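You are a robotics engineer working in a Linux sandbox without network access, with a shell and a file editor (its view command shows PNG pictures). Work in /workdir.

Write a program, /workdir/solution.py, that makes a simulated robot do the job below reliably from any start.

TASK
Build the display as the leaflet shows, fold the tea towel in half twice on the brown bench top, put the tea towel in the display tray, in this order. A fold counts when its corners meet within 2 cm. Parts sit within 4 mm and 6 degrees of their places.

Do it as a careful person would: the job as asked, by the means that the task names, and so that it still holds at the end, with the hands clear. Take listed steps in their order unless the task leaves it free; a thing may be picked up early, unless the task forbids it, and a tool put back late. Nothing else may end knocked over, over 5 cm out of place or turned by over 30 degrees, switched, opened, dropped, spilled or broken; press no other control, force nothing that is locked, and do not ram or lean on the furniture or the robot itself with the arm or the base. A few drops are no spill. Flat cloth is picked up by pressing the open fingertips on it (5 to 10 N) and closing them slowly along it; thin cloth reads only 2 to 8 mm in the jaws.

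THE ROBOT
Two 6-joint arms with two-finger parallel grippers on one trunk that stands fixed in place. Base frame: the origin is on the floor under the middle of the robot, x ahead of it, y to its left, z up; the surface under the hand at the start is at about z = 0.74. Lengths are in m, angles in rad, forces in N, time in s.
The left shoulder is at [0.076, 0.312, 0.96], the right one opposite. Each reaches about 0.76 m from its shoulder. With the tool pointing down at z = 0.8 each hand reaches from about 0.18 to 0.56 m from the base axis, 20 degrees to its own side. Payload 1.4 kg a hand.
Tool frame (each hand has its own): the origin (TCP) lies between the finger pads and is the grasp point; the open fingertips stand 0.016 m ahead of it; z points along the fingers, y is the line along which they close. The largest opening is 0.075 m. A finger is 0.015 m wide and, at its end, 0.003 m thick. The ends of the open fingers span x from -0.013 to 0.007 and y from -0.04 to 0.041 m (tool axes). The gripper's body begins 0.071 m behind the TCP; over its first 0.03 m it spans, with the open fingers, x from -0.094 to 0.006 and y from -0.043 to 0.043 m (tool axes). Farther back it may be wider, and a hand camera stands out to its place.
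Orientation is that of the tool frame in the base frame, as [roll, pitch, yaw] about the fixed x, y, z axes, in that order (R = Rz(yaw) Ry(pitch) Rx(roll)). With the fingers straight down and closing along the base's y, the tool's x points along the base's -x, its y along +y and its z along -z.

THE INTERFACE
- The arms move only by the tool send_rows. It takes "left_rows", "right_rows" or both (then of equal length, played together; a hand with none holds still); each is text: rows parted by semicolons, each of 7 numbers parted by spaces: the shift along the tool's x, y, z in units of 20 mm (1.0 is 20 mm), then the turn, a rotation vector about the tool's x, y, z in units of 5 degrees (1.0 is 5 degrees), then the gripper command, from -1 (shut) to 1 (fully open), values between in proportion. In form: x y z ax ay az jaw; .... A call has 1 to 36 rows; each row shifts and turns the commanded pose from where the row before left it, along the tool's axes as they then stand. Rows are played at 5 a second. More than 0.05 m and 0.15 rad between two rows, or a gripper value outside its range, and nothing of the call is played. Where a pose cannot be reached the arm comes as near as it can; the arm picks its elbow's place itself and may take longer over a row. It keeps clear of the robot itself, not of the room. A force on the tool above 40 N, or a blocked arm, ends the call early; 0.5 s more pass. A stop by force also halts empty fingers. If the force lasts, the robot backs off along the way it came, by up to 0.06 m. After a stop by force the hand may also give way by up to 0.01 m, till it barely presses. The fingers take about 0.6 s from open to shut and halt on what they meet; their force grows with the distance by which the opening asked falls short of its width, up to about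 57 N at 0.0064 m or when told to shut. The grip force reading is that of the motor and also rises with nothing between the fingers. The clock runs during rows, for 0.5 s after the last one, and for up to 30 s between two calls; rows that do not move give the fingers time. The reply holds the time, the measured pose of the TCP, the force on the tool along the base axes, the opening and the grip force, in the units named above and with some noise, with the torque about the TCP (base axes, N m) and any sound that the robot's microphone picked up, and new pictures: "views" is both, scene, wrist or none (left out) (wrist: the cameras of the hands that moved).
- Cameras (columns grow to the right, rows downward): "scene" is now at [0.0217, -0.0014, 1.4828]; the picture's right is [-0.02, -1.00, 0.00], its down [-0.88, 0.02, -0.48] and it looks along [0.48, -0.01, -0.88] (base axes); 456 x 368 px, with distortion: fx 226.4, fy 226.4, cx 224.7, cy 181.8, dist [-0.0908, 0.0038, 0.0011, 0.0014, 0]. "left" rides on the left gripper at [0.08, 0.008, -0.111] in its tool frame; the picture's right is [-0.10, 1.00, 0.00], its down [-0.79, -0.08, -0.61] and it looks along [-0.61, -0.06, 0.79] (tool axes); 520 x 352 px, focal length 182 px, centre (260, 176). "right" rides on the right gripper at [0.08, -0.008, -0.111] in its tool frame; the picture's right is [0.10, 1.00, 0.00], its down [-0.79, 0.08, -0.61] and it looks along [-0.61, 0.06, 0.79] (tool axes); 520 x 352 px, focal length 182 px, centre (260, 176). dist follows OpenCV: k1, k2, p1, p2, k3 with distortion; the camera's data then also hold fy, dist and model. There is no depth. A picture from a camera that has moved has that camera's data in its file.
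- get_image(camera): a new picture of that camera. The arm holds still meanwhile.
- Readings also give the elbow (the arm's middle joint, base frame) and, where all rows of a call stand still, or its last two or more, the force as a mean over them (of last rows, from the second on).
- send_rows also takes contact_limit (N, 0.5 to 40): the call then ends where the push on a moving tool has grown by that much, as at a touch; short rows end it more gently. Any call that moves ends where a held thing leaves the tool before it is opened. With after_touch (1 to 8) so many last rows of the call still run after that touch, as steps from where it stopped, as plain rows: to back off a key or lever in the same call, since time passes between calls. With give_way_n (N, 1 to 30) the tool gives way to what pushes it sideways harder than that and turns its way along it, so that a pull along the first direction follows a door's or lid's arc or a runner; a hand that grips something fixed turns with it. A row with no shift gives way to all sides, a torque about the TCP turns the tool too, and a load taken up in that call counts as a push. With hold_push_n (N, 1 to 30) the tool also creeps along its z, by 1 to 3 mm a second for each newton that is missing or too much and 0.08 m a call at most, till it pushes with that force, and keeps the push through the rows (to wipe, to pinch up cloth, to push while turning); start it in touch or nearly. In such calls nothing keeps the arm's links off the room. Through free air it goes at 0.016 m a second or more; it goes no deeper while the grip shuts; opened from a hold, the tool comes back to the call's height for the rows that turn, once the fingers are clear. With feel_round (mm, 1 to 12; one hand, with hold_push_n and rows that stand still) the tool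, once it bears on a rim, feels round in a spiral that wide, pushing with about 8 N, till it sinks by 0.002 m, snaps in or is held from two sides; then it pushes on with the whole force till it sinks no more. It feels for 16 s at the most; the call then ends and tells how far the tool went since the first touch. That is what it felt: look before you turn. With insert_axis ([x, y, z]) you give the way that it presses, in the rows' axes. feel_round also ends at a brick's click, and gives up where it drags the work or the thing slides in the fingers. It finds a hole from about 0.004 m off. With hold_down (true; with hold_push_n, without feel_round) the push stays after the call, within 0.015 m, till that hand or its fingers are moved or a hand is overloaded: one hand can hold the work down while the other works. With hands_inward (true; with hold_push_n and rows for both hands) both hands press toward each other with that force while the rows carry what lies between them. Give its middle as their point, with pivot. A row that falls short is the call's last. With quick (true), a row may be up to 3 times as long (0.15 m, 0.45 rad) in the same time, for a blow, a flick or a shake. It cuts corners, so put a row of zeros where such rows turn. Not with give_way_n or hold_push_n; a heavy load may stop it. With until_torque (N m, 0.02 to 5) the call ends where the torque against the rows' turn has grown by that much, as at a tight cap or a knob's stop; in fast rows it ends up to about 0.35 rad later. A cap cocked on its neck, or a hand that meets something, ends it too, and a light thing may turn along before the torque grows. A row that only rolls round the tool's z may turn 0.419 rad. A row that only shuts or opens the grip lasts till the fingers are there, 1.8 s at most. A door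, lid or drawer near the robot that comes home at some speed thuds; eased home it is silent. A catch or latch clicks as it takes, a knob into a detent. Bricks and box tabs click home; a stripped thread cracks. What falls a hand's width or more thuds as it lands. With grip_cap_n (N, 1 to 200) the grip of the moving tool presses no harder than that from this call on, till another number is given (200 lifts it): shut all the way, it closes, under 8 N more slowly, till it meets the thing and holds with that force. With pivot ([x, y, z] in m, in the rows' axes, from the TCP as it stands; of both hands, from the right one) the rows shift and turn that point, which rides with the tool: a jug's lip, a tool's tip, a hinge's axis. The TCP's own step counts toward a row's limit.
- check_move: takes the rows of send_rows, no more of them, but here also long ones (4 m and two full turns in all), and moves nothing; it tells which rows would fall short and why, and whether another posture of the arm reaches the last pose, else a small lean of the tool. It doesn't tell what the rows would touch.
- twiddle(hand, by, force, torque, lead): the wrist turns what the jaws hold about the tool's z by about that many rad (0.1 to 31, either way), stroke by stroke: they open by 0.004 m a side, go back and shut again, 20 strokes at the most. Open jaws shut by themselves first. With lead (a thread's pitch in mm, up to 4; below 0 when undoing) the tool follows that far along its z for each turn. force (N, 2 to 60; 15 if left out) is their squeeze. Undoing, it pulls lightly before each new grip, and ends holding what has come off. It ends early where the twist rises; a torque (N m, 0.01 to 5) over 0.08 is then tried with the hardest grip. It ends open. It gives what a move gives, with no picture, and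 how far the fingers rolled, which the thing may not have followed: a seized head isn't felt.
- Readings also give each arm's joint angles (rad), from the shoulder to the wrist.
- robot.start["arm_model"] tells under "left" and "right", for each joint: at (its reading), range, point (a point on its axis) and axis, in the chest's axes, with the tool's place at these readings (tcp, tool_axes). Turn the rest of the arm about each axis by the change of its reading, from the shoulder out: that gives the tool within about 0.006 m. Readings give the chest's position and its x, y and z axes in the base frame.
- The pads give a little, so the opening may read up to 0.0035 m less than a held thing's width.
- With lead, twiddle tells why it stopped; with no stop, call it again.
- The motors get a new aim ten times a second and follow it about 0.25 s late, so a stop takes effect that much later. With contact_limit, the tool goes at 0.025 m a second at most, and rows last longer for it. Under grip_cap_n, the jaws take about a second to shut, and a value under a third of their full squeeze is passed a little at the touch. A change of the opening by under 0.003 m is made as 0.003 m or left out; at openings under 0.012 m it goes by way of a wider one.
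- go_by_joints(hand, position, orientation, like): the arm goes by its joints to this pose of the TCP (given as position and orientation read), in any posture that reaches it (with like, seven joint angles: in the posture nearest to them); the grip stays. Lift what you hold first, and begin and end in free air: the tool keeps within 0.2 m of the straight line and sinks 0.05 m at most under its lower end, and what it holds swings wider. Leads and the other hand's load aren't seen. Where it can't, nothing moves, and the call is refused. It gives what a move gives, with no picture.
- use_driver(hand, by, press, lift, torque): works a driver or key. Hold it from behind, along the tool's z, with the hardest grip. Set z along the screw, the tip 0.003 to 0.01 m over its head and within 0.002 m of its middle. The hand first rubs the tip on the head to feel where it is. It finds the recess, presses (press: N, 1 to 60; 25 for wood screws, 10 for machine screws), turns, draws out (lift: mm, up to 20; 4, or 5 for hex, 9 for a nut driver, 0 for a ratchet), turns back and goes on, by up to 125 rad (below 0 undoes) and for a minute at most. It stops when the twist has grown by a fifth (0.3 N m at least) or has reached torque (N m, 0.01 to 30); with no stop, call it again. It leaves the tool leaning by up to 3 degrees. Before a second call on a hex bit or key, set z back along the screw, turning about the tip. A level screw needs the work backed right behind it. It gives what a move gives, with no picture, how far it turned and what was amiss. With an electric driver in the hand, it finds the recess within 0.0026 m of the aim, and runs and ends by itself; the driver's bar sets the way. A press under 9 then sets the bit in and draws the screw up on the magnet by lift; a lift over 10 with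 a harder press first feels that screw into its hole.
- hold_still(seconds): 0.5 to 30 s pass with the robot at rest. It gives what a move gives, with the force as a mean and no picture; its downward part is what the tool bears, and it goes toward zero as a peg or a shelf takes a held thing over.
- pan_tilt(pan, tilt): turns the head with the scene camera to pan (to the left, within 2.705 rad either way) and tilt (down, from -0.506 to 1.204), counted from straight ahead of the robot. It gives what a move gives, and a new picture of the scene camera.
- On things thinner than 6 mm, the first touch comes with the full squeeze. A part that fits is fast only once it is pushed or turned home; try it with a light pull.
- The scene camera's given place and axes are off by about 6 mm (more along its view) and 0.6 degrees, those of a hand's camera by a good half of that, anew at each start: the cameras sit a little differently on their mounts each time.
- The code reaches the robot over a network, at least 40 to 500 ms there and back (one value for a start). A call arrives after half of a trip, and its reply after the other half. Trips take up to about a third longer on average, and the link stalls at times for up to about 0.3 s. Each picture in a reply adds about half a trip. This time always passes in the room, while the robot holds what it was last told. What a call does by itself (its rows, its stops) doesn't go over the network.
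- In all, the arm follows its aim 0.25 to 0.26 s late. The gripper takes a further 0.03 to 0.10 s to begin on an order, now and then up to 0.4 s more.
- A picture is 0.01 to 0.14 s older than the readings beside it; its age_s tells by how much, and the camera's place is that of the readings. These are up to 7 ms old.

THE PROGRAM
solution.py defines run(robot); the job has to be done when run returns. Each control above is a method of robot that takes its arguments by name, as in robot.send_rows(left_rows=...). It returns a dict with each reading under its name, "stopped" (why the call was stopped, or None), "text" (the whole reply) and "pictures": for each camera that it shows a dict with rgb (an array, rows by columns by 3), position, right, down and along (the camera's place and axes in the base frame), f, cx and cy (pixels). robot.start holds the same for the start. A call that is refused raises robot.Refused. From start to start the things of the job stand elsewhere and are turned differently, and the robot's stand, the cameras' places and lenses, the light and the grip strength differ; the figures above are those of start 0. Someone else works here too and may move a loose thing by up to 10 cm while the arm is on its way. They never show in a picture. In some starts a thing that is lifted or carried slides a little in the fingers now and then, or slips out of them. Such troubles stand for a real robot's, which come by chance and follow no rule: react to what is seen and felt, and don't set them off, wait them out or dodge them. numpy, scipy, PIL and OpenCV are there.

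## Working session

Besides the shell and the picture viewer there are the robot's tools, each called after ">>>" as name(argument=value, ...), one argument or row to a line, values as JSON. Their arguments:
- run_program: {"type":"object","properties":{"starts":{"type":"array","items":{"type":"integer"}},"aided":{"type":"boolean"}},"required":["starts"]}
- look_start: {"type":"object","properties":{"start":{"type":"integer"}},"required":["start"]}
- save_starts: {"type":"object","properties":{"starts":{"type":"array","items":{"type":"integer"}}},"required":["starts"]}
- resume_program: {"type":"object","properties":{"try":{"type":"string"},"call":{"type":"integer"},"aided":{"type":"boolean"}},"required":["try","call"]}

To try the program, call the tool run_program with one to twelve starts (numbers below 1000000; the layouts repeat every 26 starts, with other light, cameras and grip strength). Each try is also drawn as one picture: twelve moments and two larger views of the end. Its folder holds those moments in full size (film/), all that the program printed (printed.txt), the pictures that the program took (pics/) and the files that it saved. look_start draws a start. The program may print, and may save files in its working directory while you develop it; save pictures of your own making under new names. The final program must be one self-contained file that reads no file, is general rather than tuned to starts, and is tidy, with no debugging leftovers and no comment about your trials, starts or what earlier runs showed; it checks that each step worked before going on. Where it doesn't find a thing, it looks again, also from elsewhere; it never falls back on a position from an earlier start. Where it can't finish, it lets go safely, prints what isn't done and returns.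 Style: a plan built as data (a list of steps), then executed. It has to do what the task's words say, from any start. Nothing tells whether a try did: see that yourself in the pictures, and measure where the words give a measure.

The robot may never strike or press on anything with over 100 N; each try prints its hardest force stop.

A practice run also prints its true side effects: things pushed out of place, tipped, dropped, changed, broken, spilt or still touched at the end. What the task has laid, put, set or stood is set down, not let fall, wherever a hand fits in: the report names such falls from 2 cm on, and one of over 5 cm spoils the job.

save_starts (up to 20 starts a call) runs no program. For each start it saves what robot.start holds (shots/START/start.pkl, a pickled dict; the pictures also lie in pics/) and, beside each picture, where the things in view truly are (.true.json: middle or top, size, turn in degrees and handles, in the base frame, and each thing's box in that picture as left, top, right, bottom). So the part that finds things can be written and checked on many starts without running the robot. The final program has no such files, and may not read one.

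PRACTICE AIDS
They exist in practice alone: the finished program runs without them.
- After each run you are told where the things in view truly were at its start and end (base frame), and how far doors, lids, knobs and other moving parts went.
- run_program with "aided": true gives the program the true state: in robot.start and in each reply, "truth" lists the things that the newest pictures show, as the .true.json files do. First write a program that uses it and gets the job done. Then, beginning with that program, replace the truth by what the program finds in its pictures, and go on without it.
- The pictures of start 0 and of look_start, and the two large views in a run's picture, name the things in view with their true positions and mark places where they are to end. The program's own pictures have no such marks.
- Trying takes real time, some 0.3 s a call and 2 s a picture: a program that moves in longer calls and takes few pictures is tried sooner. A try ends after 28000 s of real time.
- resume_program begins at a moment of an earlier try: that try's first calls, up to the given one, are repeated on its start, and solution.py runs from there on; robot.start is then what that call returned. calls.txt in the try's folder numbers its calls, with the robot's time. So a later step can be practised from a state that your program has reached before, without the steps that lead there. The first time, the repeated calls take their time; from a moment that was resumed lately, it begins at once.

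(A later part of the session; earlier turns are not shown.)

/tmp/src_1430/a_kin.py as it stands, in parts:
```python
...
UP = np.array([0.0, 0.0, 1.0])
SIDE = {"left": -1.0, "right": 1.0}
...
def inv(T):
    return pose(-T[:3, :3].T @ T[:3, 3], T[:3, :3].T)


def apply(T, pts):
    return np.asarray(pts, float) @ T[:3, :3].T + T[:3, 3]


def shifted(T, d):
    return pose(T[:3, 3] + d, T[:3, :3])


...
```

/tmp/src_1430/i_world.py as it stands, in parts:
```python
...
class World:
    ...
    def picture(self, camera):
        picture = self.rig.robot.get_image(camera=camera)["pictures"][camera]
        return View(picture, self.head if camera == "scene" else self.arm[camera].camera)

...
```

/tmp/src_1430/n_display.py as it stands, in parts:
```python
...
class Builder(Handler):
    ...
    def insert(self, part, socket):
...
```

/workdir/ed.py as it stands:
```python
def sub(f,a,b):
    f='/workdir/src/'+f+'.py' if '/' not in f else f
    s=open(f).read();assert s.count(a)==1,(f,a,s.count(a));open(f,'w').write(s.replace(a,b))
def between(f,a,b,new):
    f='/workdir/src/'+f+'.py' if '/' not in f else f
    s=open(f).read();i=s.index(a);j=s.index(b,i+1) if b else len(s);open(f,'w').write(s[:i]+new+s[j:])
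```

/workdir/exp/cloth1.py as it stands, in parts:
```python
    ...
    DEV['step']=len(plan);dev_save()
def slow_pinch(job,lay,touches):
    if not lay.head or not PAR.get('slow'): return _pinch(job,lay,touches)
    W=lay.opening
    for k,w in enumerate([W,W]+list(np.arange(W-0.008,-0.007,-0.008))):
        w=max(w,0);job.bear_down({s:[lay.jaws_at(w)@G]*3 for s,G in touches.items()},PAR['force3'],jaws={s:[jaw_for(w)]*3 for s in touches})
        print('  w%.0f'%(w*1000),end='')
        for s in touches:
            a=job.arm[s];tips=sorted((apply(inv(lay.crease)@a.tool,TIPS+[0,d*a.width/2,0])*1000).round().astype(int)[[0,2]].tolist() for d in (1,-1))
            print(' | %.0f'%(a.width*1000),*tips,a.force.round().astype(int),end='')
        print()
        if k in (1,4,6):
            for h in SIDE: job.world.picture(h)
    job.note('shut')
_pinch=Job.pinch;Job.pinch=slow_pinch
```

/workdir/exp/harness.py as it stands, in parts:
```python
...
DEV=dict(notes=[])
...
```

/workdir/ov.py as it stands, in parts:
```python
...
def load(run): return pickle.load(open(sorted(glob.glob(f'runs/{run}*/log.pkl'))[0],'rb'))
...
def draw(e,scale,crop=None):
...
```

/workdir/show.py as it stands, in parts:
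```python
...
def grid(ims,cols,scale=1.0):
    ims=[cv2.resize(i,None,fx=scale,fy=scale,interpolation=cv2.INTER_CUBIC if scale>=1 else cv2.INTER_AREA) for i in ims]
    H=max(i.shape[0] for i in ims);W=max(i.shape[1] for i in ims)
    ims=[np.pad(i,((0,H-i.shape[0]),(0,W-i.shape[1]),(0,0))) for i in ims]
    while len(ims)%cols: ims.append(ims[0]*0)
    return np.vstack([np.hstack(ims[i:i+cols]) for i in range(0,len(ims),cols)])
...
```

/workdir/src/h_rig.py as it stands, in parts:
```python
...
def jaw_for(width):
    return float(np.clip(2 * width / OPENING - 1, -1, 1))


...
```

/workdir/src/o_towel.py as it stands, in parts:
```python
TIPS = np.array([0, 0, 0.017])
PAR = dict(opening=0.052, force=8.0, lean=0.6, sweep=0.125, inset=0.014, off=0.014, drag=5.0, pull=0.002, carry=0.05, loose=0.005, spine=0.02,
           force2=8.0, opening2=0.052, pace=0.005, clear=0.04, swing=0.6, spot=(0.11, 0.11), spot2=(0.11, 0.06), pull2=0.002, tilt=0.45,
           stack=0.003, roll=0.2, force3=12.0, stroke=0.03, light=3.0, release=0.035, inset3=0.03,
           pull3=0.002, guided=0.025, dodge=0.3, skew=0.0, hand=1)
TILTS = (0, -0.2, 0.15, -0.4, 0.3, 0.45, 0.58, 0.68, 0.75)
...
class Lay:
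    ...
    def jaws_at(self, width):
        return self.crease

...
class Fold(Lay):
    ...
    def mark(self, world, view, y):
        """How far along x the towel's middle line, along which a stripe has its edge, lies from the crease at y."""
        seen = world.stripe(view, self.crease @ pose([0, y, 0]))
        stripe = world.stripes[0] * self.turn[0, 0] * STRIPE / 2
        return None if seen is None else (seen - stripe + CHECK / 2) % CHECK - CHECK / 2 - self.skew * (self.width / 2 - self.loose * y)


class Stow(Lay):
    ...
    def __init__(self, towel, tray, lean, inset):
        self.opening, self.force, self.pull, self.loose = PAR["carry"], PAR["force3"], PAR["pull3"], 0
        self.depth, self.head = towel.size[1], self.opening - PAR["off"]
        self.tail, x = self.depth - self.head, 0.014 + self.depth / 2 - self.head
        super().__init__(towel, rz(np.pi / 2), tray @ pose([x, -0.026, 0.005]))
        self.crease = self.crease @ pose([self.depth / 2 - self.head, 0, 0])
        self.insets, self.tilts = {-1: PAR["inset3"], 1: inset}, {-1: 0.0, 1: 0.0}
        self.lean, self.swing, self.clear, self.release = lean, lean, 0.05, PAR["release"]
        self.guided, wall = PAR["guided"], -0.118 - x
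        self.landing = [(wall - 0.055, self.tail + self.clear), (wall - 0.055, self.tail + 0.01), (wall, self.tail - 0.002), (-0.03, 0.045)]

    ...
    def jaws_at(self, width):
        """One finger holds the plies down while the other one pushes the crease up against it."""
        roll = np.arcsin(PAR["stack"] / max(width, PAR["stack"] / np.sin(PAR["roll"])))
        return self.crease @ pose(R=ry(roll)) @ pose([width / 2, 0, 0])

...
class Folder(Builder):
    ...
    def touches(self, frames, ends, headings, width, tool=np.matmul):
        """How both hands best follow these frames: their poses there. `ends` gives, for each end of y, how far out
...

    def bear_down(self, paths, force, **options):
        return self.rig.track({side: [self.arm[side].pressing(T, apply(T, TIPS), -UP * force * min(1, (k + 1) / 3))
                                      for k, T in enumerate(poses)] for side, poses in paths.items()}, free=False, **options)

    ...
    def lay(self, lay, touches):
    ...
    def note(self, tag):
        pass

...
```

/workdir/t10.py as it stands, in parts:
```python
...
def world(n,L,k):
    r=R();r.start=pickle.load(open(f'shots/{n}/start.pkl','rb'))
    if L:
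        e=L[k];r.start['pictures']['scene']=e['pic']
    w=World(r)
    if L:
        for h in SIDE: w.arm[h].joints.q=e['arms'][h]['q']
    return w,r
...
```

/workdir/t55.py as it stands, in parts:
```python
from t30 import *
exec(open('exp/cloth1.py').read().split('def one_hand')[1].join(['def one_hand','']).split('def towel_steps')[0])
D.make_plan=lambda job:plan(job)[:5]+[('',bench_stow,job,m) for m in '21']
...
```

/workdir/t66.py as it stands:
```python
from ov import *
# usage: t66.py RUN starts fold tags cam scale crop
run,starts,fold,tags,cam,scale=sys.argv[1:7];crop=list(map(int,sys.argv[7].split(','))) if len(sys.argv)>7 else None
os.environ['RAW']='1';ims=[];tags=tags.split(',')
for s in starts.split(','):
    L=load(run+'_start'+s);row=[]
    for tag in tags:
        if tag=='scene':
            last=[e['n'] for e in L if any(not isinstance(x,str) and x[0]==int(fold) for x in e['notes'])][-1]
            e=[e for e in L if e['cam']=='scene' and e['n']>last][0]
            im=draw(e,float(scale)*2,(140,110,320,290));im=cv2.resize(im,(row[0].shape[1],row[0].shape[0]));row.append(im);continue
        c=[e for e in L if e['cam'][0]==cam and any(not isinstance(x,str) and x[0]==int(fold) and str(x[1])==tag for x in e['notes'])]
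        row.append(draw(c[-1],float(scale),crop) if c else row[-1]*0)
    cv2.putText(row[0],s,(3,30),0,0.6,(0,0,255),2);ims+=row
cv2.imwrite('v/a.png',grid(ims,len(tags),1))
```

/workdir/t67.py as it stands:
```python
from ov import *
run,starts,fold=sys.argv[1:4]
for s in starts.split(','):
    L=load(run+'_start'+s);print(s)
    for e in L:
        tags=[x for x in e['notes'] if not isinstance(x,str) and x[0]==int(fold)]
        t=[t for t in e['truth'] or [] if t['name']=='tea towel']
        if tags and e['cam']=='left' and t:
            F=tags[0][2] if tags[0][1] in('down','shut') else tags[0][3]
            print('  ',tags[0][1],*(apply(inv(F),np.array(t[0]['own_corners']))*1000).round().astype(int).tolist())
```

>>> run_program(
  starts=[156,158,161,164,168,175,183,186,189,196,202,204],
  aided=true,
)

```text
start 156: the program ran to its end; ended at 559 s after 212 calls; force stops 0; side effects: none; picture: runs/046_start156/film.png
truly, at the start (base frame, m): display tray middle [0.516, -0.34, 0.754], turned -53.0 degrees; sign post middle [0.56, 0.523, 0.799], turned 166.0 degrees; sign post middle [0.549, 0.48, 0.799], turned 166.0 degrees; dark green sign middle [0.363, 0.565, 0.765], turned 139.0 degrees; cream label block middle [0.317, 0.4, 0.763], turned -12.0 degrees; little woven hoop middle [0.534, 0.417, 0.788], turned -104.0 degrees; tea towel middle [0.445, 0.11, 0.741], its own corners [[0.279, -0.123, 0.741], [0.596, -0.127, 0.745], [0.604, 0.335, 0.741], [0.287, 0.338, 0.741]], 100% lying open; brown bench top top [0.63, 0.1, 0.74], turned -90.0 degrees; display tray top [0.506, -0.348, 0.745], turned -53.0 degrees; post block middle [0.546, 0.465, 0.751], turned -104.0 degrees
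truly, at the end (base frame, m): display tray middle [0.414, -0.233, 0.754], turned -176.0 degrees; tea towel middle [0.418, -0.187, 0.755], its own corners [[0.49, -0.319, 0.746], [0.458, -0.304, 0.752], [0.529, -0.201, 0.771], [0.524, -0.213, 0.77]], 28% lying open
{'watch': (1, 2), 'carry': 0.05}
 a -15 -4 w 2.4 2.4  94 F1 W5 4,-1 3,0 t16 0.51
 a -1 9 m1 w 2.4 3.2  148 F2 W16 -10,-3 0,2 -11,-8 -1,-2 t25 0.27 0321
 a 1 12 [187 left] w 2.8 2.4  211 S W126 -34,-106 -71,-102 31,-15 -5,-11 t45 0.28
  in tray [33.  8.]
calls 212 sim 559s real 1030s

start 158: the program ran to its end; ended at 475 s after 173 calls; force stops 0; side effects: none; picture: runs/046_start158/film.png
truly, at the start (base frame, m): display tray middle [0.507, -0.542, 0.754], turned 55.0 degrees; sign post middle [0.467, 0.33, 0.799], turned 172.0 degrees; sign post middle [0.46, 0.286, 0.799], turned 172.0 degrees; dark green sign middle [0.323, 0.237, 0.765], turned -122.0 degrees; cream label block middle [0.66, 0.181, 0.763], turned 156.0 degrees; little woven hoop middle [0.451, 0.221, 0.788], turned -98.0 degrees; tea towel middle [0.445, -0.09, 0.741], its own corners [[0.279, -0.323, 0.741], [0.596, -0.327, 0.745], [0.604, 0.135, 0.741], [0.287, 0.138, 0.741]], 100% lying open; brown bench top top [0.63, -0.1, 0.74], turned -90.0 degrees; display tray top [0.517, -0.549, 0.745], turned 55.0 degrees; post block middle [0.458, 0.271, 0.751], turned -98.0 degrees
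truly, at the end (base frame, m): dark green sign middle [0.323, 0.237, 0.765], turned -122.0 degrees; tea towel middle [0.395, -0.005, 0.747], its own corners [[0.449, -0.121, 0.741], [0.471, -0.106, 0.75], [0.47, -0.106, 0.743], [0.47, -0.116, 0.741]], 26% lying open; brown bench top top [0.63, -0.1, 0.74], turned -90.0 degrees
{'watch': (1, 2), 'carry': 0.05}
 a -14 4 w 2.7 3.1  117 F1 W6 5,3 1,2 t17 0.53
 a -3 7 m-2 w 2.4 3.1  169 F2 W28 -20,-4 1,0 -21,-15 0,-10 t27 0.26 0321
  15 no way to set the tray beside the towel
calls 173 sim 475s real 678s

start 161: the program ran to its end; ended at 580 s after 229 calls; force stops 0; side effects: none; picture: runs/046_start161/film.png
truly, at the start (base frame, m): display tray middle [0.487, -0.419, 0.754], turned 94.0 degrees; sign post middle [0.598, 0.338, 0.799], turned 147.0 degrees; sign post middle [0.574, 0.3, 0.799], turned 147.0 degrees; dark green sign middle [0.434, 0.357, 0.765], turned -108.0 degrees; cream label block middle [0.314, 0.221, 0.763], turned 167.0 degrees; little woven hoop middle [0.539, 0.246, 0.788], turned -123.0 degrees; tea towel middle [0.445, -0.04, 0.741], its own corners [[0.279, -0.273, 0.741], [0.596, -0.277, 0.745], [0.604, 0.185, 0.741], [0.287, 0.188, 0.741]], 100% lying open; brown bench top top [0.63, -0.05, 0.74], turned -90.0 degrees; display tray top [0.499, -0.418, 0.745], turned 94.0 degrees; post block middle [0.566, 0.287, 0.751], turned -123.0 degrees
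truly, at the end (base frame, m): display tray middle [0.4, -0.273, 0.754], turned -176.0 degrees; tea towel middle [0.4, -0.212, 0.758], its own corners [[0.46, -0.371, 0.746], [0.441, -0.339, 0.752], [0.515, -0.203, 0.782], [0.48, -0.112, 0.774]], 32% lying open
{'watch': (1, 2), 'carry': 0.05}
 a -16 -3 w 3.0 2.6  113 F1 W7 6,1 4,3 t15 0.52
 a -2 9 m1 [144 left] w 3.3 3.0  168 F2 W24 -12,-12 -4,-12 -9,-7 -1,-6 t28 0.27 0321
 a 7 10 [201 left] [203 left] w 3.0 1.9  228 S W261 -19,-259 -74,-136 19,-31 -35,91 t60 0.32
  in tray [ 7. 14.]
calls 229 sim 579s real 1004s

start 164: the program ran to its end; ended at 579 s after 243 calls; force stops 1, the hardest at 40 N; side effects: none; picture: runs/046_start164/film.png
truly, at the start (base frame, m): display tray middle [0.445, -0.388, 0.754], turned 3.0 degrees; sign post middle [0.481, 0.457, 0.799], turned -144.0 degrees; sign post middle [0.508, 0.42, 0.799], turned -144.0 degrees; dark green sign middle [0.281, 0.523, 0.765], turned 113.0 degrees; cream label block middle [0.288, 0.334, 0.763], turned 30.0 degrees; little woven hoop middle [0.546, 0.368, 0.788], turned -54.0 degrees; tea towel middle [0.422, 0.04, 0.741], its own corners [[0.258, -0.194, 0.741], [0.574, -0.196, 0.745], [0.58, 0.265, 0.741], [0.263, 0.267, 0.741]], 100% lying open; brown bench top top [0.58, 0.05, 0.74], turned -90.0 degrees; display tray top [0.446, -0.4, 0.745], turned 3.0 degrees; post block middle [0.517, 0.408, 0.751], turned -54.0 degrees
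truly, at the end (base frame, m): display tray middle [0.4, -0.292, 0.754], turned -176.0 degrees; tea towel middle [0.4, -0.276, 0.749], its own corners [[0.461, -0.405, 0.746], [0.466, -0.373, 0.756], [0.47, -0.38, 0.749], [0.469, -0.395, 0.747]], 28% lying open
{'watch': (1, 2), 'carry': 0.05}
 a -13 -4 w 2.7 2.7  98 F1 W8 8,1 2,1 t15 0.52
 a 5 8 m1 [130 left] w 2.3 3.5  154 F2 W21 -11,-6 -3,-3 -12,-11 -4,-8 t27 0.26 0321
 a 8 6 [192 row 7 (left hand): 40 N ] [193 left]  16 the fingers have not caught the towel
 a 10 -8 w 2.0 5.9  242 S W33 -7,-10 -3,7 -5,-32 -1,-15 t28 0.28
  in tray [19. 15.]
calls 243 sim 579s real 1067s

start 168: the program ran to its end; ended at 501 s after 193 calls; force stops 0; side effects: none; picture: runs/046_start168/film.png
truly, at the start (base frame, m): display tray middle [0.426, -0.482, 0.754], turned 85.0 degrees; sign post middle [0.509, 0.353, 0.799], turned 156.0 degrees; sign post middle [0.49, 0.312, 0.799], turned 156.0 degrees; dark green sign middle [0.321, 0.248, 0.765], turned -9.0 degrees; cream label block middle [0.272, 0.389, 0.763], turned 69.0 degrees; little woven hoop middle [0.464, 0.252, 0.788], turned -114.0 degrees; tea towel middle [0.395, -0.04, 0.741], its own corners [[0.229, -0.273, 0.741], [0.546, -0.277, 0.745], [0.554, 0.185, 0.741], [0.237, 0.188, 0.741]], 100% lying open; brown bench top top [0.58, -0.05, 0.74], turned -90.0 degrees; display tray top [0.438, -0.483, 0.745], turned 85.0 degrees; post block middle [0.484, 0.298, 0.751], turned -114.0 degrees
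truly, at the end (base frame, m): tea towel middle [0.384, 0.036, 0.748], its own corners [[0.448, -0.074, 0.741], [0.461, -0.066, 0.75], [0.462, -0.065, 0.743], [0.463, -0.07, 0.741]], 27% lying open; brown bench top top [0.58, -0.05, 0.74], turned -90.0 degrees
{'watch': (1, 2), 'carry': 0.05}
 a -15 4 w 2.2 2.9  111 F1 W11 9,6 0,6 t14 0.52
 a -4 9 m0  14 the fingers have not caught the towel
 a -2 9 m1 [165 left] w 2.2 2.9  189 F2 W17 -15,-3 -1,-1 -13,-7 1,-5 t35 0.27 0321
  15 no way to set the tray beside the towel
calls 193 sim 500s real 840s

start 175: the program ran to its end; ended at 558 s after 254 calls; force stops 0; side effects: none; picture: runs/046_start175/film.png
truly, at the start (base frame, m): display tray middle [0.517, -0.351, 0.754], turned 17.0 degrees; sign post middle [0.555, 0.574, 0.799], turned -170.0 degrees; sign post middle [0.563, 0.53, 0.799], turned -170.0 degrees; dark green sign middle [0.475, 0.463, 0.765], turned -85.0 degrees; cream label block middle [0.295, 0.384, 0.763], turned 15.0 degrees; little woven hoop middle [0.574, 0.466, 0.788], turned -80.0 degrees; tea towel middle [0.495, 0.118, 0.741], its own corners [[0.347, -0.127, 0.741], [0.663, -0.107, 0.745], [0.637, 0.354, 0.741], [0.321, 0.334, 0.741]], 100% lying open; brown bench top top [0.63, 0.1, 0.74], turned -90.0 degrees; display tray top [0.52, -0.362, 0.745], turned 17.0 degrees; post block middle [0.565, 0.515, 0.751], turned -80.0 degrees
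truly, at the end (base frame, m): display tray middle [0.432, -0.253, 0.754], turned -178.0 degrees; tea towel middle [0.428, -0.227, 0.75], its own corners [[0.482, -0.358, 0.746], [0.491, -0.324, 0.756], [0.49, -0.336, 0.749], [0.489, -0.349, 0.748]], 27% lying open; display tray top [0.431, -0.241, 0.745], turned -178.0 degrees
{'watch': (1, 2), 'carry': 0.05}
 a -10 4 [84 left] w 2.9 2.7  98 F1 W5 5,2 1,3 t16 0.53
 a 0 8 m-1 [130 left] w 1.9 3.4  154 F2 W20 -11,-5 1,1 -13,-12 -1,-5 t33 0.26 0321
 a 16 -3  16 the fingers have not caught the towel
 a 1 - [228 left] w 2.1 4.6  253 S W36 -7,-9 1,12 -9,-33 -1,-12 t31 0.27
  in tray [15. 15.]
calls 254 sim 558s real 1011s

start 183: the program ran to its end; ended at 487 s after 207 calls; force stops 0; side effects: none; picture: runs/046_start183/film.png
truly, at the start (base frame, m): display tray middle [0.551, -0.407, 0.754], turned 26.0 degrees; sign post middle [0.496, 0.45, 0.799], turned -173.0 degrees; sign post middle [0.502, 0.405, 0.799], turned -173.0 degrees; dark green sign middle [0.62, 0.601, 0.765], turned -9.0 degrees; cream label block middle [0.385, 0.36, 0.763], turned -76.0 degrees; little woven hoop middle [0.51, 0.341, 0.788], turned -83.0 degrees; tea towel middle [0.541, 0.031, 0.741], its own corners [[0.374, -0.201, 0.741], [0.691, -0.206, 0.745], [0.701, 0.255, 0.741], [0.384, 0.26, 0.741]], 100% lying open; brown bench top top [0.68, 0.05, 0.74], turned -90.0 degrees; display tray top [0.556, -0.418, 0.745], turned 26.0 degrees; post block middle [0.504, 0.39, 0.751], turned -83.0 degrees
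truly, at the end (base frame, m): display tray middle [0.524, -0.472, 0.754], turned -88.0 degrees; tea towel middle [0.429, 0.082, 0.747], its own corners [[0.465, -0.05, 0.741], [0.525, -0.001, 0.748], [0.504, -0.02, 0.743], [0.506, -0.03, 0.741]], 29% lying open; brown bench top top [0.68, 0.05, 0.74], turned -90.0 degrees
{'skew': 0.03, 'carry': 0.06, 'watch': (1, 2)}
 a -11 6 w 2.9 2.9  113 F1 W37 2,0 36,2 t25 0.51
 a -5 11 m13 m1 [153 left]  14 the fingers have not caught the towel
 a -5 6 m-0 [178 left] [180 left] [182 left] w 1.9 5.0  206 F2 W77 -40,-20 21,19 -60,-49 2,-9 t29 0.29 0321
calls 207 sim 487s real 824s

start 186: the program ran to its end; ended at 525 s after 222 calls; force stops 0; side effects: none; picture: runs/046_start186/film.png
truly, at the start (base frame, m): display tray middle [0.487, -0.455, 0.754], turned 38.0 degrees; sign post middle [0.514, 0.461, 0.799], turned 179.0 degrees; sign post middle [0.513, 0.416, 0.799], turned 179.0 degrees; dark green sign middle [0.467, 0.554, 0.765], turned -179.0 degrees; cream label block middle [0.303, 0.294, 0.763], turned -129.0 degrees; little woven hoop middle [0.512, 0.351, 0.788], turned -91.0 degrees; tea towel middle [0.474, -0.019, 0.741], its own corners [[0.286, -0.234, 0.741], [0.6, -0.27, 0.745], [0.655, 0.188, 0.741], [0.34, 0.224, 0.741]], 100% lying open; brown bench top top [0.63, 0.0, 0.74], turned -90.0 degrees; display tray top [0.494, -0.464, 0.745], turned 38.0 degrees; post block middle [0.513, 0.401, 0.751], turned -91.0 degrees
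truly, at the end (base frame, m): display tray middle [0.396, -0.253, 0.754], turned -176.0 degrees; tea towel middle [0.38, -0.24, 0.751], its own corners [[0.462, -0.363, 0.746], [0.447, -0.323, 0.756], [0.457, -0.324, 0.749], [0.467, -0.352, 0.748]], 28% lying open
{'skew': 0.03, 'carry': 0.06, 'watch': (1, 2)}
 a -8 1 w 2.7 2.7  112 F1 W7 7,-3 5,1 t16 0.52
 a -4 4 m-0 w 2.4 3.0  165 F2 W34 -8,0 -1,7 -9,-31 -2,-23 t38 0.27 0321
 a -2 - w 3.3 3.5  221 S W43 -5,-11 -10,1 15,-39 10,-27 t41 0.28
  in tray [17. 18.]
calls 222 sim 524s real 925s

start 189: the program ran to its end; ended at 541 s after 223 calls; force stops 0; side effects: none; picture: runs/046_start189/film.png
truly, at the start (base frame, m): display tray middle [0.54, -0.397, 0.754], turned 119.0 degrees; sign post middle [0.475, 0.465, 0.799], turned 168.0 degrees; sign post middle [0.466, 0.421, 0.799], turned 168.0 degrees; dark green sign middle [0.368, 0.418, 0.765], turned -106.0 degrees; cream label block middle [0.707, 0.38, 0.763], turned 108.0 degrees; little woven hoop middle [0.452, 0.357, 0.788], turned -102.0 degrees; tea towel middle [0.445, 0.06, 0.741], its own corners [[0.279, -0.173, 0.741], [0.596, -0.177, 0.745], [0.604, 0.285, 0.741], [0.287, 0.288, 0.741]], 100% lying open; brown bench top top [0.63, 0.05, 0.74], turned -90.0 degrees; display tray top [0.55, -0.391, 0.745], turned 119.0 degrees; post block middle [0.463, 0.406, 0.751], turned -102.0 degrees
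truly, at the end (base frame, m): display tray middle [0.418, -0.24, 0.754], turned -176.0 degrees; tea towel middle [0.428, -0.194, 0.756], its own corners [[0.491, -0.325, 0.746], [0.481, -0.309, 0.751], [0.547, -0.237, 0.778], [0.529, -0.258, 0.752]], 30% lying open
{'skew': 0.03, 'carry': 0.06, 'watch': (1, 2)}
 a -17 -1 w 2.9 2.9  108 F1 W7 6,3 -3,4 t18 0.52
 a -1 9 m1 w 2.2 3.1  162 F2 W27 -15,-9 -1,16 -13,-20 1,5 t48 0.23 0321
 a 4 - [198 left] w 3.3 12.1  222 S W109 -38,-67 -66,-72 10,-16 -18,-21 t47 0.3
  in tray [25.  1.]
calls 223 sim 541s real 1015s

start 196: the program ran to its end; ended at 522 s after 229 calls; force stops 0; side effects: none; picture: runs/046_start196/film.png
truly, at the start (base frame, m): display tray middle [0.549, -0.425, 0.754], turned 86.0 degrees; sign post middle [0.517, 0.368, 0.799], turned 180.0 degrees; sign post middle [0.517, 0.323, 0.799], turned 180.0 degrees; dark green sign middle [0.338, 0.4, 0.765], turned 83.0 degrees; cream label block middle [0.651, 0.366, 0.763], turned -142.0 degrees; little woven hoop middle [0.517, 0.258, 0.788], turned -90.0 degrees; tea towel middle [0.445, -0.04, 0.741], its own corners [[0.279, -0.273, 0.741], [0.596, -0.277, 0.745], [0.604, 0.185, 0.741], [0.287, 0.188, 0.741]], 100% lying open; brown bench top top [0.63, -0.05, 0.74], turned -90.0 degrees; post block middle [0.517, 0.308, 0.751], turned -90.0 degrees
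truly, at the end (base frame, m): display tray middle [0.381, -0.246, 0.754], turned -175.0 degrees; tea towel middle [0.399, -0.186, 0.755], its own corners [[0.46, -0.341, 0.746], [0.447, -0.318, 0.752], [0.507, -0.103, 0.785], [0.508, -0.121, 0.747]], 32% lying open
{'skew': 0.03, 'carry': 0.06, 'watch': (1, 2)}
 a -9 5 w 2.9 2.5  110 F1 W5 3,-1 2,0 t19 0.51
 a -3 7 m0 w 2.1 2.9  164 F2 W28 -9,-4 -1,9 -11,-24 -3,-11 t23 0.28 0321
 a 2 - [204 left] w 3.6 11.5 [222 left]  228 S W245 -47,-220 -60,-215 13,-23 1,-18 t45 0.32
  in tray [-26.  24.]
calls 229 sim 522s real 1003s

start 202: the program ran to its end; ended at 375 s after 153 calls; force stops 0; side effects: none; picture: runs/046_start202/film.png
truly, at the start (base frame, m): display tray middle [0.493, -0.347, 0.754], turned -9.0 degrees; sign post middle [0.448, 0.517, 0.799], turned -149.0 degrees; sign post middle [0.472, 0.479, 0.799], turned -149.0 degrees; dark green sign middle [0.431, 0.616, 0.765], turned 8.0 degrees; cream label block middle [0.296, 0.44, 0.763], turned -83.0 degrees; little woven hoop middle [0.506, 0.423, 0.788], turned -59.0 degrees; tea towel middle [0.464, 0.094, 0.741], its own corners [[0.298, -0.139, 0.741], [0.615, -0.143, 0.745], [0.623, 0.319, 0.741], [0.306, 0.322, 0.741]], 100% lying open; brown bench top top [0.63, 0.1, 0.74], turned -90.0 degrees; display tray top [0.491, -0.359, 0.745], turned -9.0 degrees; post block middle [0.48, 0.466, 0.751], turned -59.0 degrees
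truly, at the end (base frame, m): display tray middle [0.452, -0.409, 0.754], turned -86.0 degrees; tea towel middle [0.444, 0.155, 0.756], its own corners [[0.458, 0.161, 0.742], [0.546, 0.117, 0.741], [0.569, 0.143, 0.741], [0.455, 0.14, 0.742]], 24% lying open; brown bench top top [0.63, 0.1, 0.74], turned -90.0 degrees
{'skew': 0.03, 'carry': 0.06, 'watch': (1, 2)}
 a -6 -2 w 2.8 2.8  98 F1 W30 2,-19 25,-18 t20 0.53
 a 4 12 m0 [133 left] w 2.2 0.6  152 F2 W114 3,20 -22,-25 -88,44 -113,-2 t46 0.24 1203
calls 153 sim 375s real 509s

start 204: the program ran to its end; ended at 624 s after 232 calls; force stops 0; side effects: none; picture: runs/046_start204/film.png
truly, at the start (base frame, m): display tray middle [0.492, -0.461, 0.754], turned 81.0 degrees; sign post middle [0.462, 0.382, 0.799], turned -147.0 degrees; sign post middle [0.486, 0.344, 0.799], turned -147.0 degrees; dark green sign middle [0.384, 0.296, 0.765], turned 98.0 degrees; cream label block middle [0.302, 0.365, 0.763], turned 27.0 degrees; little woven hoop middle [0.521, 0.289, 0.788], turned -57.0 degrees; tea towel middle [0.395, -0.04, 0.741], its own corners [[0.229, -0.273, 0.741], [0.546, -0.277, 0.745], [0.554, 0.185, 0.741], [0.237, 0.188, 0.741]], 100% lying open; brown bench top top [0.58, -0.05, 0.74], turned -90.0 degrees; display tray top [0.504, -0.463, 0.745], turned 81.0 degrees; post block middle [0.494, 0.331, 0.751], turned -57.0 degrees
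truly, at the end (base frame, m): display tray middle [0.422, -0.267, 0.754], turned -177.0 degrees; tea towel middle [0.43, -0.212, 0.755], its own corners [[0.5, -0.353, 0.746], [0.508, -0.317, 0.754], [0.532, -0.184, 0.784], [0.535, -0.2, 0.784]], 30% lying open
{'skew': 0.03, 'carry': 0.06, 'watch': (1, 2)}
 a -16 -6 w 2.8 2.2  116 F1 W10 10,0 1,0 t16 0.52
 a -2 7 m-0 w 3.4 4.2  170 F2 W26 -17,-17 -5,2 -12,-20 0,-1 t35 0.27 0321
 a 4 - w 3.4 10.6  231 S W176 -35,-152 -24,-133 -8,-35 3,-16 t52 0.3
  in tray [10. 19.]
calls 232 sim 623s real 1081s
```

```bash
cd /workdir && python3 t67.py 046 156,175,186,189,204 2; python3 t66.py 046 156,161,175,186,189,204 2 down,shut,2,4,6,open r 1.3 170,150,360,290
```

```text
156
   down [-119, 109, 1] [-129, 100, 10] [-130, 102, 3] [-129, 105, 1]
   shut [-124, 107, 1] [-109, 105, 12] [-133, 102, 3] [-134, 103, 1]
   2 [-239, 105, 32] [-239, 105, 76] [-234, -32, -3] [-227, -27, -4]
   4 [-225, 110, -4] [-210, 96, 24] [-232, -33, -3] [-226, -27, -4]
   6 [-130, 117, 1] [-98, 99, 7] [-175, 0, 25] [-171, 11, 25]
   open [-131, 118, 1] [-100, 100, 7] [-177, 3, 26] [-171, 14, 24]
175
   down [-115, 133, 1] [-128, 120, 10] [-127, 122, 3] [-125, 127, 1]
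   shut [-107, 137, 1] [-117, 122, 13] [-119, 125, 3] [-117, 131, 1]
   down [-103, 126, 1] [-116, 108, 11] [-115, 114, 3] [-113, 121, 1]
   shut [-100, 125, 1] [-119, 101, 10] [-113, 111, 4] [-110, 119, 1]
   2 [-224, 141, 68] [-243, 103, 65] [-230, 118, 65] [-227, 135, 64]
   4 [-189, 135, 4] [-233, 101, 14] [-227, 116, 10] [-216, 126, 5]
   6 [-110, 139, 1] [-119, 106, 11] [-119, 117, 4] [-118, 130, 3]
   open [-111, 139, 1] [-121, 105, 11] [-121, 117, 4] [-119, 130, 3]
186
   down [-111, 120, 1] [-117, 88, 12] [-118, 95, 4] [-117, 119, 2]
   shut [-108, 117, 1] [-106, 92, 11] [-115, 92, 4] [-116, 116, 2]
   2 [-195, 109, 33] [-257, 68, 65] [-245, 69, 46] [-231, 101, 34]
   4 [-184, 125, -4] [-207, 87, 24] [-203, 89, 8] [-201, 119, -4]
   6 [-114, 140, 1] [-99, 98, 11] [-109, 99, 4] [-117, 128, 3]
   open [-110, 142, 1] [-99, 101, 11] [-109, 102, 4] [-115, 131, 3]
189
   down [-93, 116, 1] [-107, 95, 11] [-108, 111, 2] [-109, 106, 1]
   shut [-88, 117, 1] [-86, 102, 14] [-102, 114, 2] [-103, 109, 1]
   2 [-197, 94, 36] [-237, 89, 58] [-223, -27, -4] [-213, -8, -4]
   4 [-198, 107, -4] [-208, 101, 14] [-224, -28, -4] [-213, -9, -4]
   6 [-118, 118, 1] [-109, 101, 6] [-181, 35, 33] [-161, 53, 9]
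   open [-118, 118, 1] [-108, 102, 6] [-181, 35, 33] [-161, 54, 7]
204
   down [-98, 116, 1] [-110, 95, 11] [-115, 98, 3] [-114, 100, 2]
   shut [-92, 117, 1] [-101, 99, 14] [-110, 99, 3] [-109, 100, 1]
   2 [-216, 113, 35] [-244, 80, 40] [-208, -64, -4] [-215, -54, -4]
   4 [-199, 115, -3] [-206, 82, -4] [-214, -63, -4] [-217, -54, -4]
   6 [-126, 114, 1] [-136, 77, 8] [-168, -52, 39] [-170, -36, 40]
   open [-126, 114, 1] [-136, 78, 9] [-167, -52, 39] [-169, -36, 39]
```

View /workdir/v/a.png

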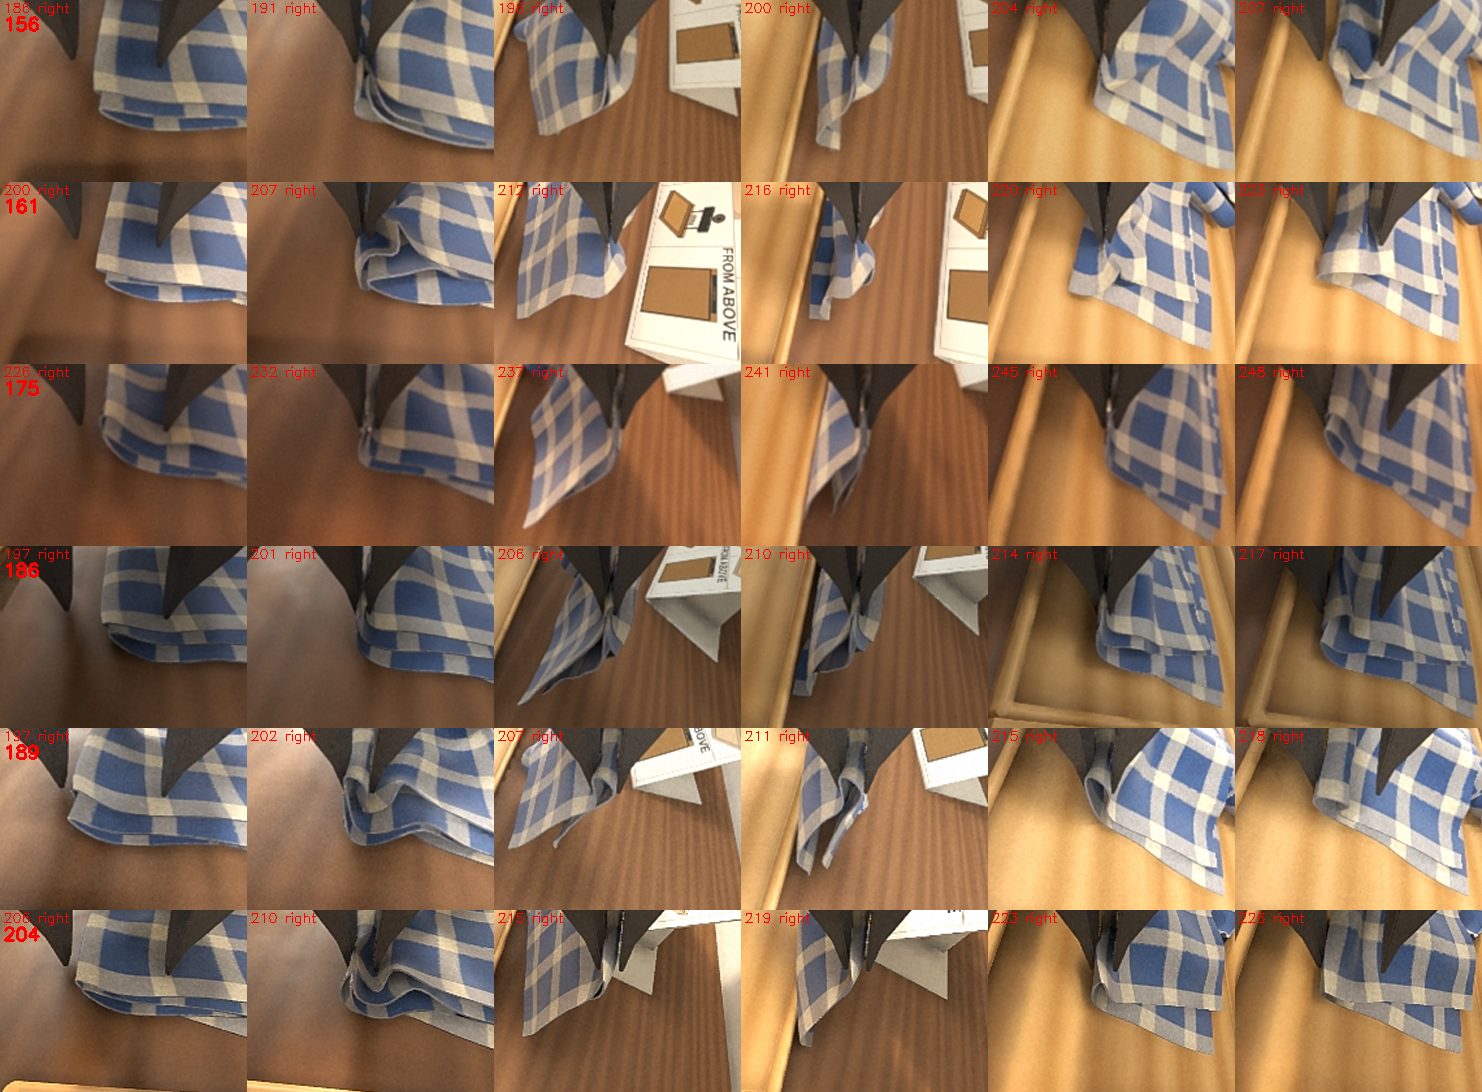

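```bash
cd /workdir && python3 t67.py 046 156,158,164,175,186,196,204 1 | grep -v open; python3 t66.py 046 156,158,175,186,204 1 down,shut,2,4,6,open r 1.3 170,150,360,290
```

```text
156
   down [157, 115, 3] [-160, 111, 6] [-161, 107, 1] [155, 112, 1]
   shut [137, 119, 3] [-141, 110, 6] [-137, 111, 1] [134, 118, 1]
   2 [-249, 118, 38] [-297, 111, 47] [-289, 113, 42] [-251, 120, 36]
   4 [-156, 118, 1] [-175, 113, 4] [-173, 114, 1] [-171, 117, 1]
   6 [-125, 120, 1] [-136, 112, 10] [-136, 114, 3] [-135, 117, 1]
158
   down [151, 117, 3] [-163, 99, 6] [-160, 97, 1] [155, 113, 1]
   shut [146, 112, 3] [-135, 105, 6] [-131, 106, 1] [141, 115, 1]
   2 [-261, 115, 42] [-291, 106, 45] [-283, 107, 42] [-263, 120, 38]
   4 [-144, 120, 1] [-172, 108, 5] [-170, 108, 3] [-168, 118, 1]
   6 [-112, 121, 1] [-133, 106, 10] [-133, 106, 3] [-132, 116, 1]
164
   down [156, 116, 3] [-160, 113, 6] [-160, 111, 1] [156, 109, 1]
   shut [137, 119, 3] [-140, 115, 6] [-136, 114, 1] [134, 117, 1]
   2 [-236, 121, 39] [-283, 112, 42] [-270, 108, 35] [-236, 120, 35]
   4 [-153, 127, 1] [-171, 117, 5] [-172, 112, 2] [-168, 122, 1]
   6 [-118, 132, 1] [-131, 120, 10] [-134, 117, 4] [-130, 126, 1]
175
   down [150, 121, 2] [-165, 112, 6] [-162, 111, 1] [153, 118, 1]
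   shut [137, 123, 3] [-144, 112, 6] [-136, 115, 1] [133, 121, 1]
   2 [-239, 126, 46] [-285, 113, 50] [-275, 115, 45] [-241, 125, 45]
   4 [-157, 126, 1] [-177, 113, 5] [-174, 115, 2] [-172, 121, 1]
   6 [-126, 128, 1] [-139, 115, 10] [-138, 117, 3] [-137, 122, 1]
186
   down [159, 120, 3] [-157, 107, 7] [-158, 101, 1] [157, 114, 1]
   shut [137, 121, 3] [-136, 97, 7] [-133, 103, 1] [135, 120, 1]
   2 [-241, 119, 44] [-274, 85, 47] [-260, 92, 41] [-244, 122, 41]
   4 [-155, 120, 1] [-167, 90, 6] [-166, 97, 4] [-164, 120, 1]
   6 [-120, 125, 1] [-129, 94, 12] [-130, 101, 4] [-128, 125, 2]
196
   down [152, 122, 3] [-163, 103, 6] [-164, 102, 1] [151, 120, 1]
   shut [133, 122, 2] [-144, 101, 6] [-139, 105, 1] [129, 123, 1]
   2 [-250, 124, 43] [-272, 97, 46] [-257, 106, 40] [-254, 122, 37]
   4 [-158, 119, 1] [-174, 94, 5] [-175, 103, 2] [-170, 115, 1]
   6 [-125, 122, 1] [-137, 98, 11] [-139, 107, 4] [-135, 118, 1]
204
   down [153, 122, 3] [-163, 100, 7] [-163, 98, 1] [153, 112, 1]
   shut [134, 122, 3] [-140, 97, 6] [-136, 101, 1] [133, 114, 1]
   2 [-199, 122, 46] [-239, 96, 52] [-226, 100, 42] [-205, 111, 37]
   4 [-142, 123, 1] [-163, 100, 6] [-165, 104, 1] [-162, 108, 1]
   6 [-122, 117, 1] [-133, 96, 11] [-138, 99, 3] [-138, 101, 2]
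```

View /workdir/v/a.png

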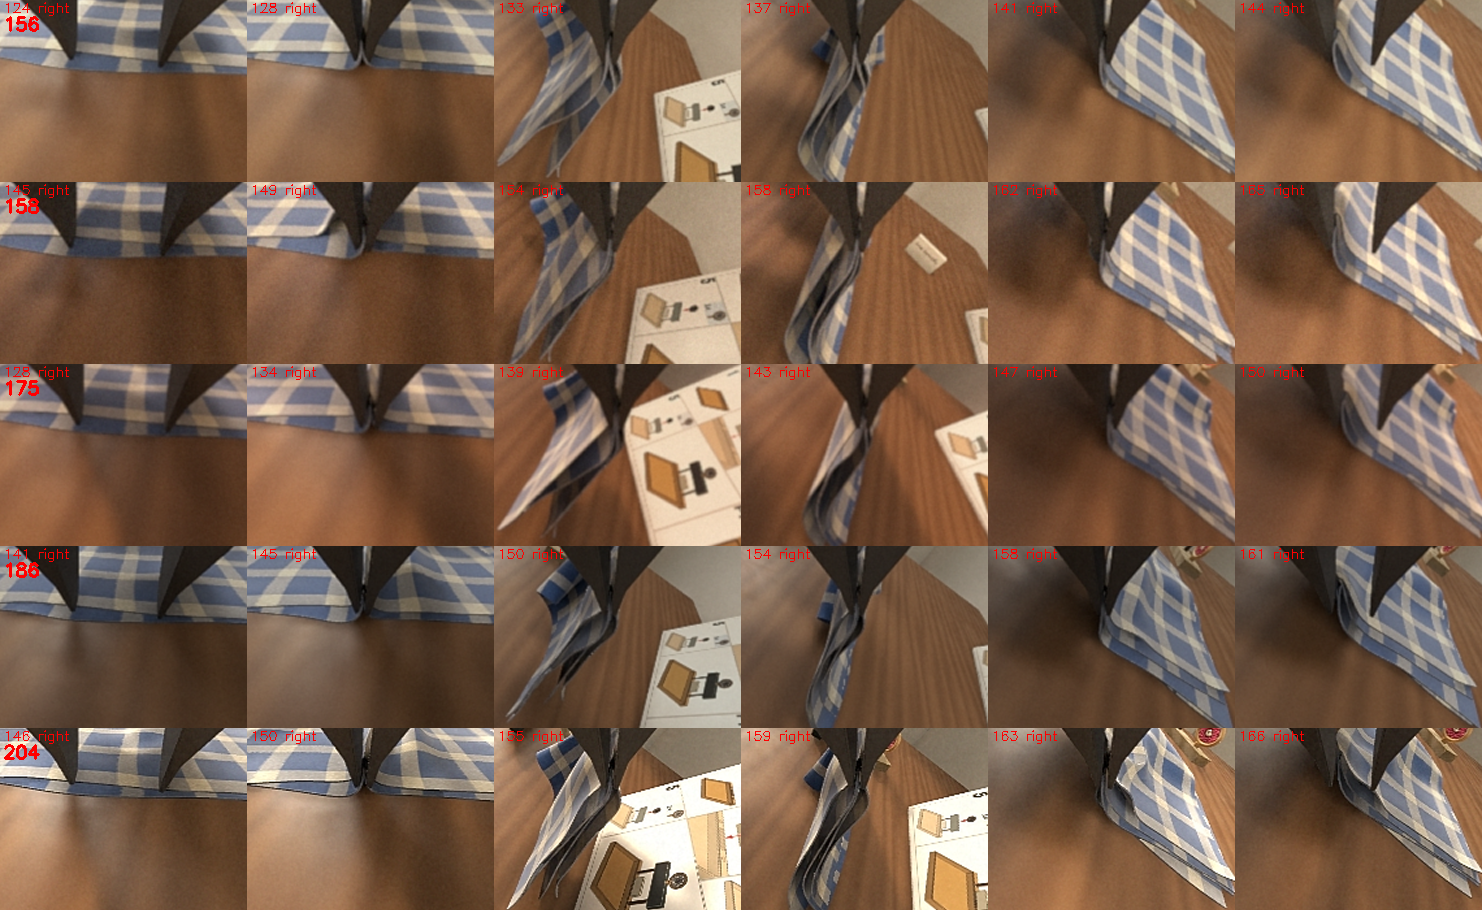

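```bash
cd /workdir && cat > /tmp/e.py <<'E'
import sys;sys.path.insert(0,'/workdir')
from ed import *
f='src/o_towel.py'
sub(f,'self.skew * (self.width / 2 - self.loose * y)','self.skew * y')
sub(f,'skew=0.0, hand=1','skew=0.035, hand=1, gain=0.8, bias=0.001')
sub(f,'stack=0.003','stack=0.001')
sub(f,'self.guided, wall = PAR["guided"], -0.118 - x','self.guided, wall = 0.0, -0.118 - x')
f='exp/cloth1.py'
between(f,'def slow_pinch(','_pinch=Job','''def slow_pinch(job,lay,touches):
    if not lay.head: return _pinch(job,lay,touches)
    W=lay.opening;lead=dict.fromkeys(touches,0.0);x=lay.crease[:3,0];ref={}
    for k,w in enumerate([W,W]+list(np.arange(W-0.006,0.011,-0.006))+[0,0]):
        for _ in range(3):
            if job.bear_down({s:[shifted(lay.jaws_at(w)@G,x*lead[s])]*3 for s,G in touches.items()},PAR['force3'],ramp=k==0,jaws={s:[jaw_for(w)]*3 for s in touches}): break
        if PAR.get('slow'): print('  w%.0f'%(w*1000),end='')
        for s in touches:
            a=job.arm[s];tips=sorted((apply(inv(lay.crease)@a.tool,TIPS+[0,d*a.width/2,0]))[[0,2]].tolist() for d in (1,-1))
            if k<=1: ref[s]=tips[0][0]
            else: lead[s]=np.clip(lead[s]-PAR['gain']*(tips[0][0]-ref[s]+PAR['bias']),-0.025,0.01)
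            if PAR.get('slow'): print(' | %.0f'%(a.width*1000),*(np.array(tips)*1000).round().astype(int),'%.0f'%(lead[s]*1000),end='')
        if PAR.get('slow'):
            print()
            if k in (1,3,5,7):
                for h in SIDE: job.world.picture(h);DEV['notes'].append((job.folds,'k%d'%k,job.lay_now.crease,job.lay_now.goal))
    job.note('shut')
''')
f='src/o_towel.py'
sub(f,'def bear_down(self, paths, force, **options):','def bear_down(self, paths, force, ramp=True, **options):')
sub(f,'-UP * force * min(1, (k + 1) / 3))','-UP * force * min(1, (k + 1) / 3 if ramp else 1))')
E
python3 /tmp/e.py; python3 mk.py "exp='cloth1',resume='046',verbose=0,acts='',par=[dict(watch=(2,),carry=0.055,slow=1)]"; ls runs/046_start156/state* runs/046_start175/state*
```

```text
runs/046_start156/state_0.pkl
runs/046_start156/state_107.pkl
runs/046_start156/state_148.pkl
runs/046_start156/state_16.pkl
runs/046_start156/state_170.pkl
runs/046_start156/state_26.pkl
runs/046_start156/state_41.pkl
runs/046_start156/state_5.pkl
runs/046_start156/state_6.pkl
runs/046_start156/state_67.pkl
runs/046_start156/state_94.pkl
runs/046_start175/state_0.pkl
runs/046_start175/state_111.pkl
runs/046_start175/state_154.pkl
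runs/046_start175/state_16.pkl
runs/046_start175/state_188.pkl
runs/046_start175/state_253.pkl
runs/046_start175/state_26.pkl
runs/046_start175/state_43.pkl
runs/046_start175/state_5.pkl
runs/046_start175/state_6.pkl
runs/046_start175/state_69.pkl
runs/046_start175/state_98.pkl
```

>>> resume_program(
  try="runs/046_start156",
  call=170,
  aided=true,
)

```text
start 156: the program ran to its end; ended at 566 s after 59 calls; force stops 0; side effects: none; picture: runs/047_start156/film.png
truly, at the start (base frame, m): display tray middle [0.516, -0.34, 0.754], turned -53.0 degrees; sign post middle [0.56, 0.523, 0.799], turned 166.0 degrees; sign post middle [0.549, 0.48, 0.799], turned 166.0 degrees; dark green sign middle [0.363, 0.565, 0.765], turned 139.0 degrees; cream label block middle [0.317, 0.4, 0.763], turned -12.0 degrees; little woven hoop middle [0.534, 0.417, 0.788], turned -104.0 degrees; tea towel middle [0.445, 0.11, 0.741], its own corners [[0.279, -0.123, 0.741], [0.596, -0.127, 0.745], [0.604, 0.335, 0.741], [0.287, 0.338, 0.741]], 100% lying open; brown bench top top [0.63, 0.1, 0.74], turned -90.0 degrees; display tray top [0.506, -0.348, 0.745], turned -53.0 degrees; post block middle [0.546, 0.465, 0.751], turned -104.0 degrees
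truly, at the end (base frame, m): display tray middle [0.415, -0.233, 0.754], turned -176.0 degrees; tea towel middle [0.421, -0.191, 0.752], its own corners [[0.485, -0.32, 0.746], [0.481, -0.306, 0.749], [0.535, -0.217, 0.784], [0.533, -0.238, 0.779]], 30% lying open; display tray top [0.414, -0.221, 0.745], turned -176.0 degrees
from 046_start156/state_170.pkl 0.0
{'watch': (2,), 'carry': 0.055, 'slow': 1}
 a 2 -  w55 | 55 [-1  8] [54  6] 0 | 55 [0 6] [55  4] 0
  w55 | 55 [-1  8] [54  6] 0 | 55 [0 6] [55  4] 0
  w49 | 49 [0 7] [49  6] -2 | 49 [1 6] [49  4] -1
  w43 | 43 [-1  8] [41  7] -2 | 42 [1 6] [43  4] -3
  w37 | 37 [-1  8] [36  7] -3 | 36 [1 6] [37  5] -5
  w31 | 30 [0 8] [30  7] -4 | 31 [1 6] [32  5] -7
 [199 left]  w25 | 25 [-1  8] [24  7] -5 | 25 [2 5] [27  5] -10
  w19 | 18 [0 7] [17  7] -6 | 18 [2 5] [20  5] -12
  w13 | 15 [-1  8] [14  7] -8 | 15 [3 5] [18  5] -15
  w0 | 7 [2 8] [9 7] -11 | 13 [2 6] [15  4] -18
  w0 | 7 [2 8] [10  7] -14 | 13 [0 5] [12  4] -19
 w 3.5 11.9  228 S W120 -48,-82 -54,-89 4,-14 -2,-20 t44 0.3
  in tray [22.  4.]
calls 229 sim 566s real 392s
```

```bash
cd /workdir && cat > t68.py <<'E'
from ov import *
run,fold,tags,scale=sys.argv[1:5];os.environ['RAW']='1';ims=[];tags=tags.split(',');L=load(run)
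for cam,crop in (('r',(170,150,360,290)),('l',(160,150,350,290))):
    for tag in tags:
        c=[e for e in L if e['cam'][0]==cam and any(not isinstance(x,str) and x[0]==int(fold) and str(x[1])==tag for x in e['notes'])]
        ims.append(draw(c[-1],float(scale),crop))
cv2.imwrite('v/a.png',grid(ims,len(tags),1))
E
python3 t68.py 047 2 k1,k3,k5,k7,shut,2 1.35; sed -i "s/F=tags\[0\]\[2\] if tags\[0\]\[1\] in('down','shut')/F=tags[0][2] if str(tags[0][1])[0] in 'dsk'/" t67.py; python3 t67.py 047 156 2
```

```text
156
   down [-98, 118, 1] [-110, 111, 10] [-110, 113, 3] [-109, 115, 1]
   k1 [-97, 118, 1] [-109, 111, 10] [-110, 113, 3] [-109, 116, 1]
   k3 [-95, 119, 1] [-106, 113, 10] [-107, 115, 3] [-105, 117, 1]
   k5 [-93, 120, 1] [-105, 114, 10] [-106, 116, 3] [-104, 118, 1]
   k7 [-93, 120, 1] [-103, 115, 10] [-107, 115, 3] [-105, 118, 1]
   shut [-99, 119, 1] [-108, 112, 13] [-114, 113, 3] [-112, 116, 1]
   2 [-229, 103, 37] [-264, 99, 60] [-226, -28, -4] [-239, 2, -4]
   4 [-199, 107, -4] [-232, 104, 18] [-234, -40, -4] [-238, -2, -4]
   6 [-118, 118, 1] [-114, 103, 4] [-177, 20, 37] [-174, 40, 33]
   open [-119, 120, 1] [-117, 104, 4] [-177, 20, 38] [-174, 41, 34]
```

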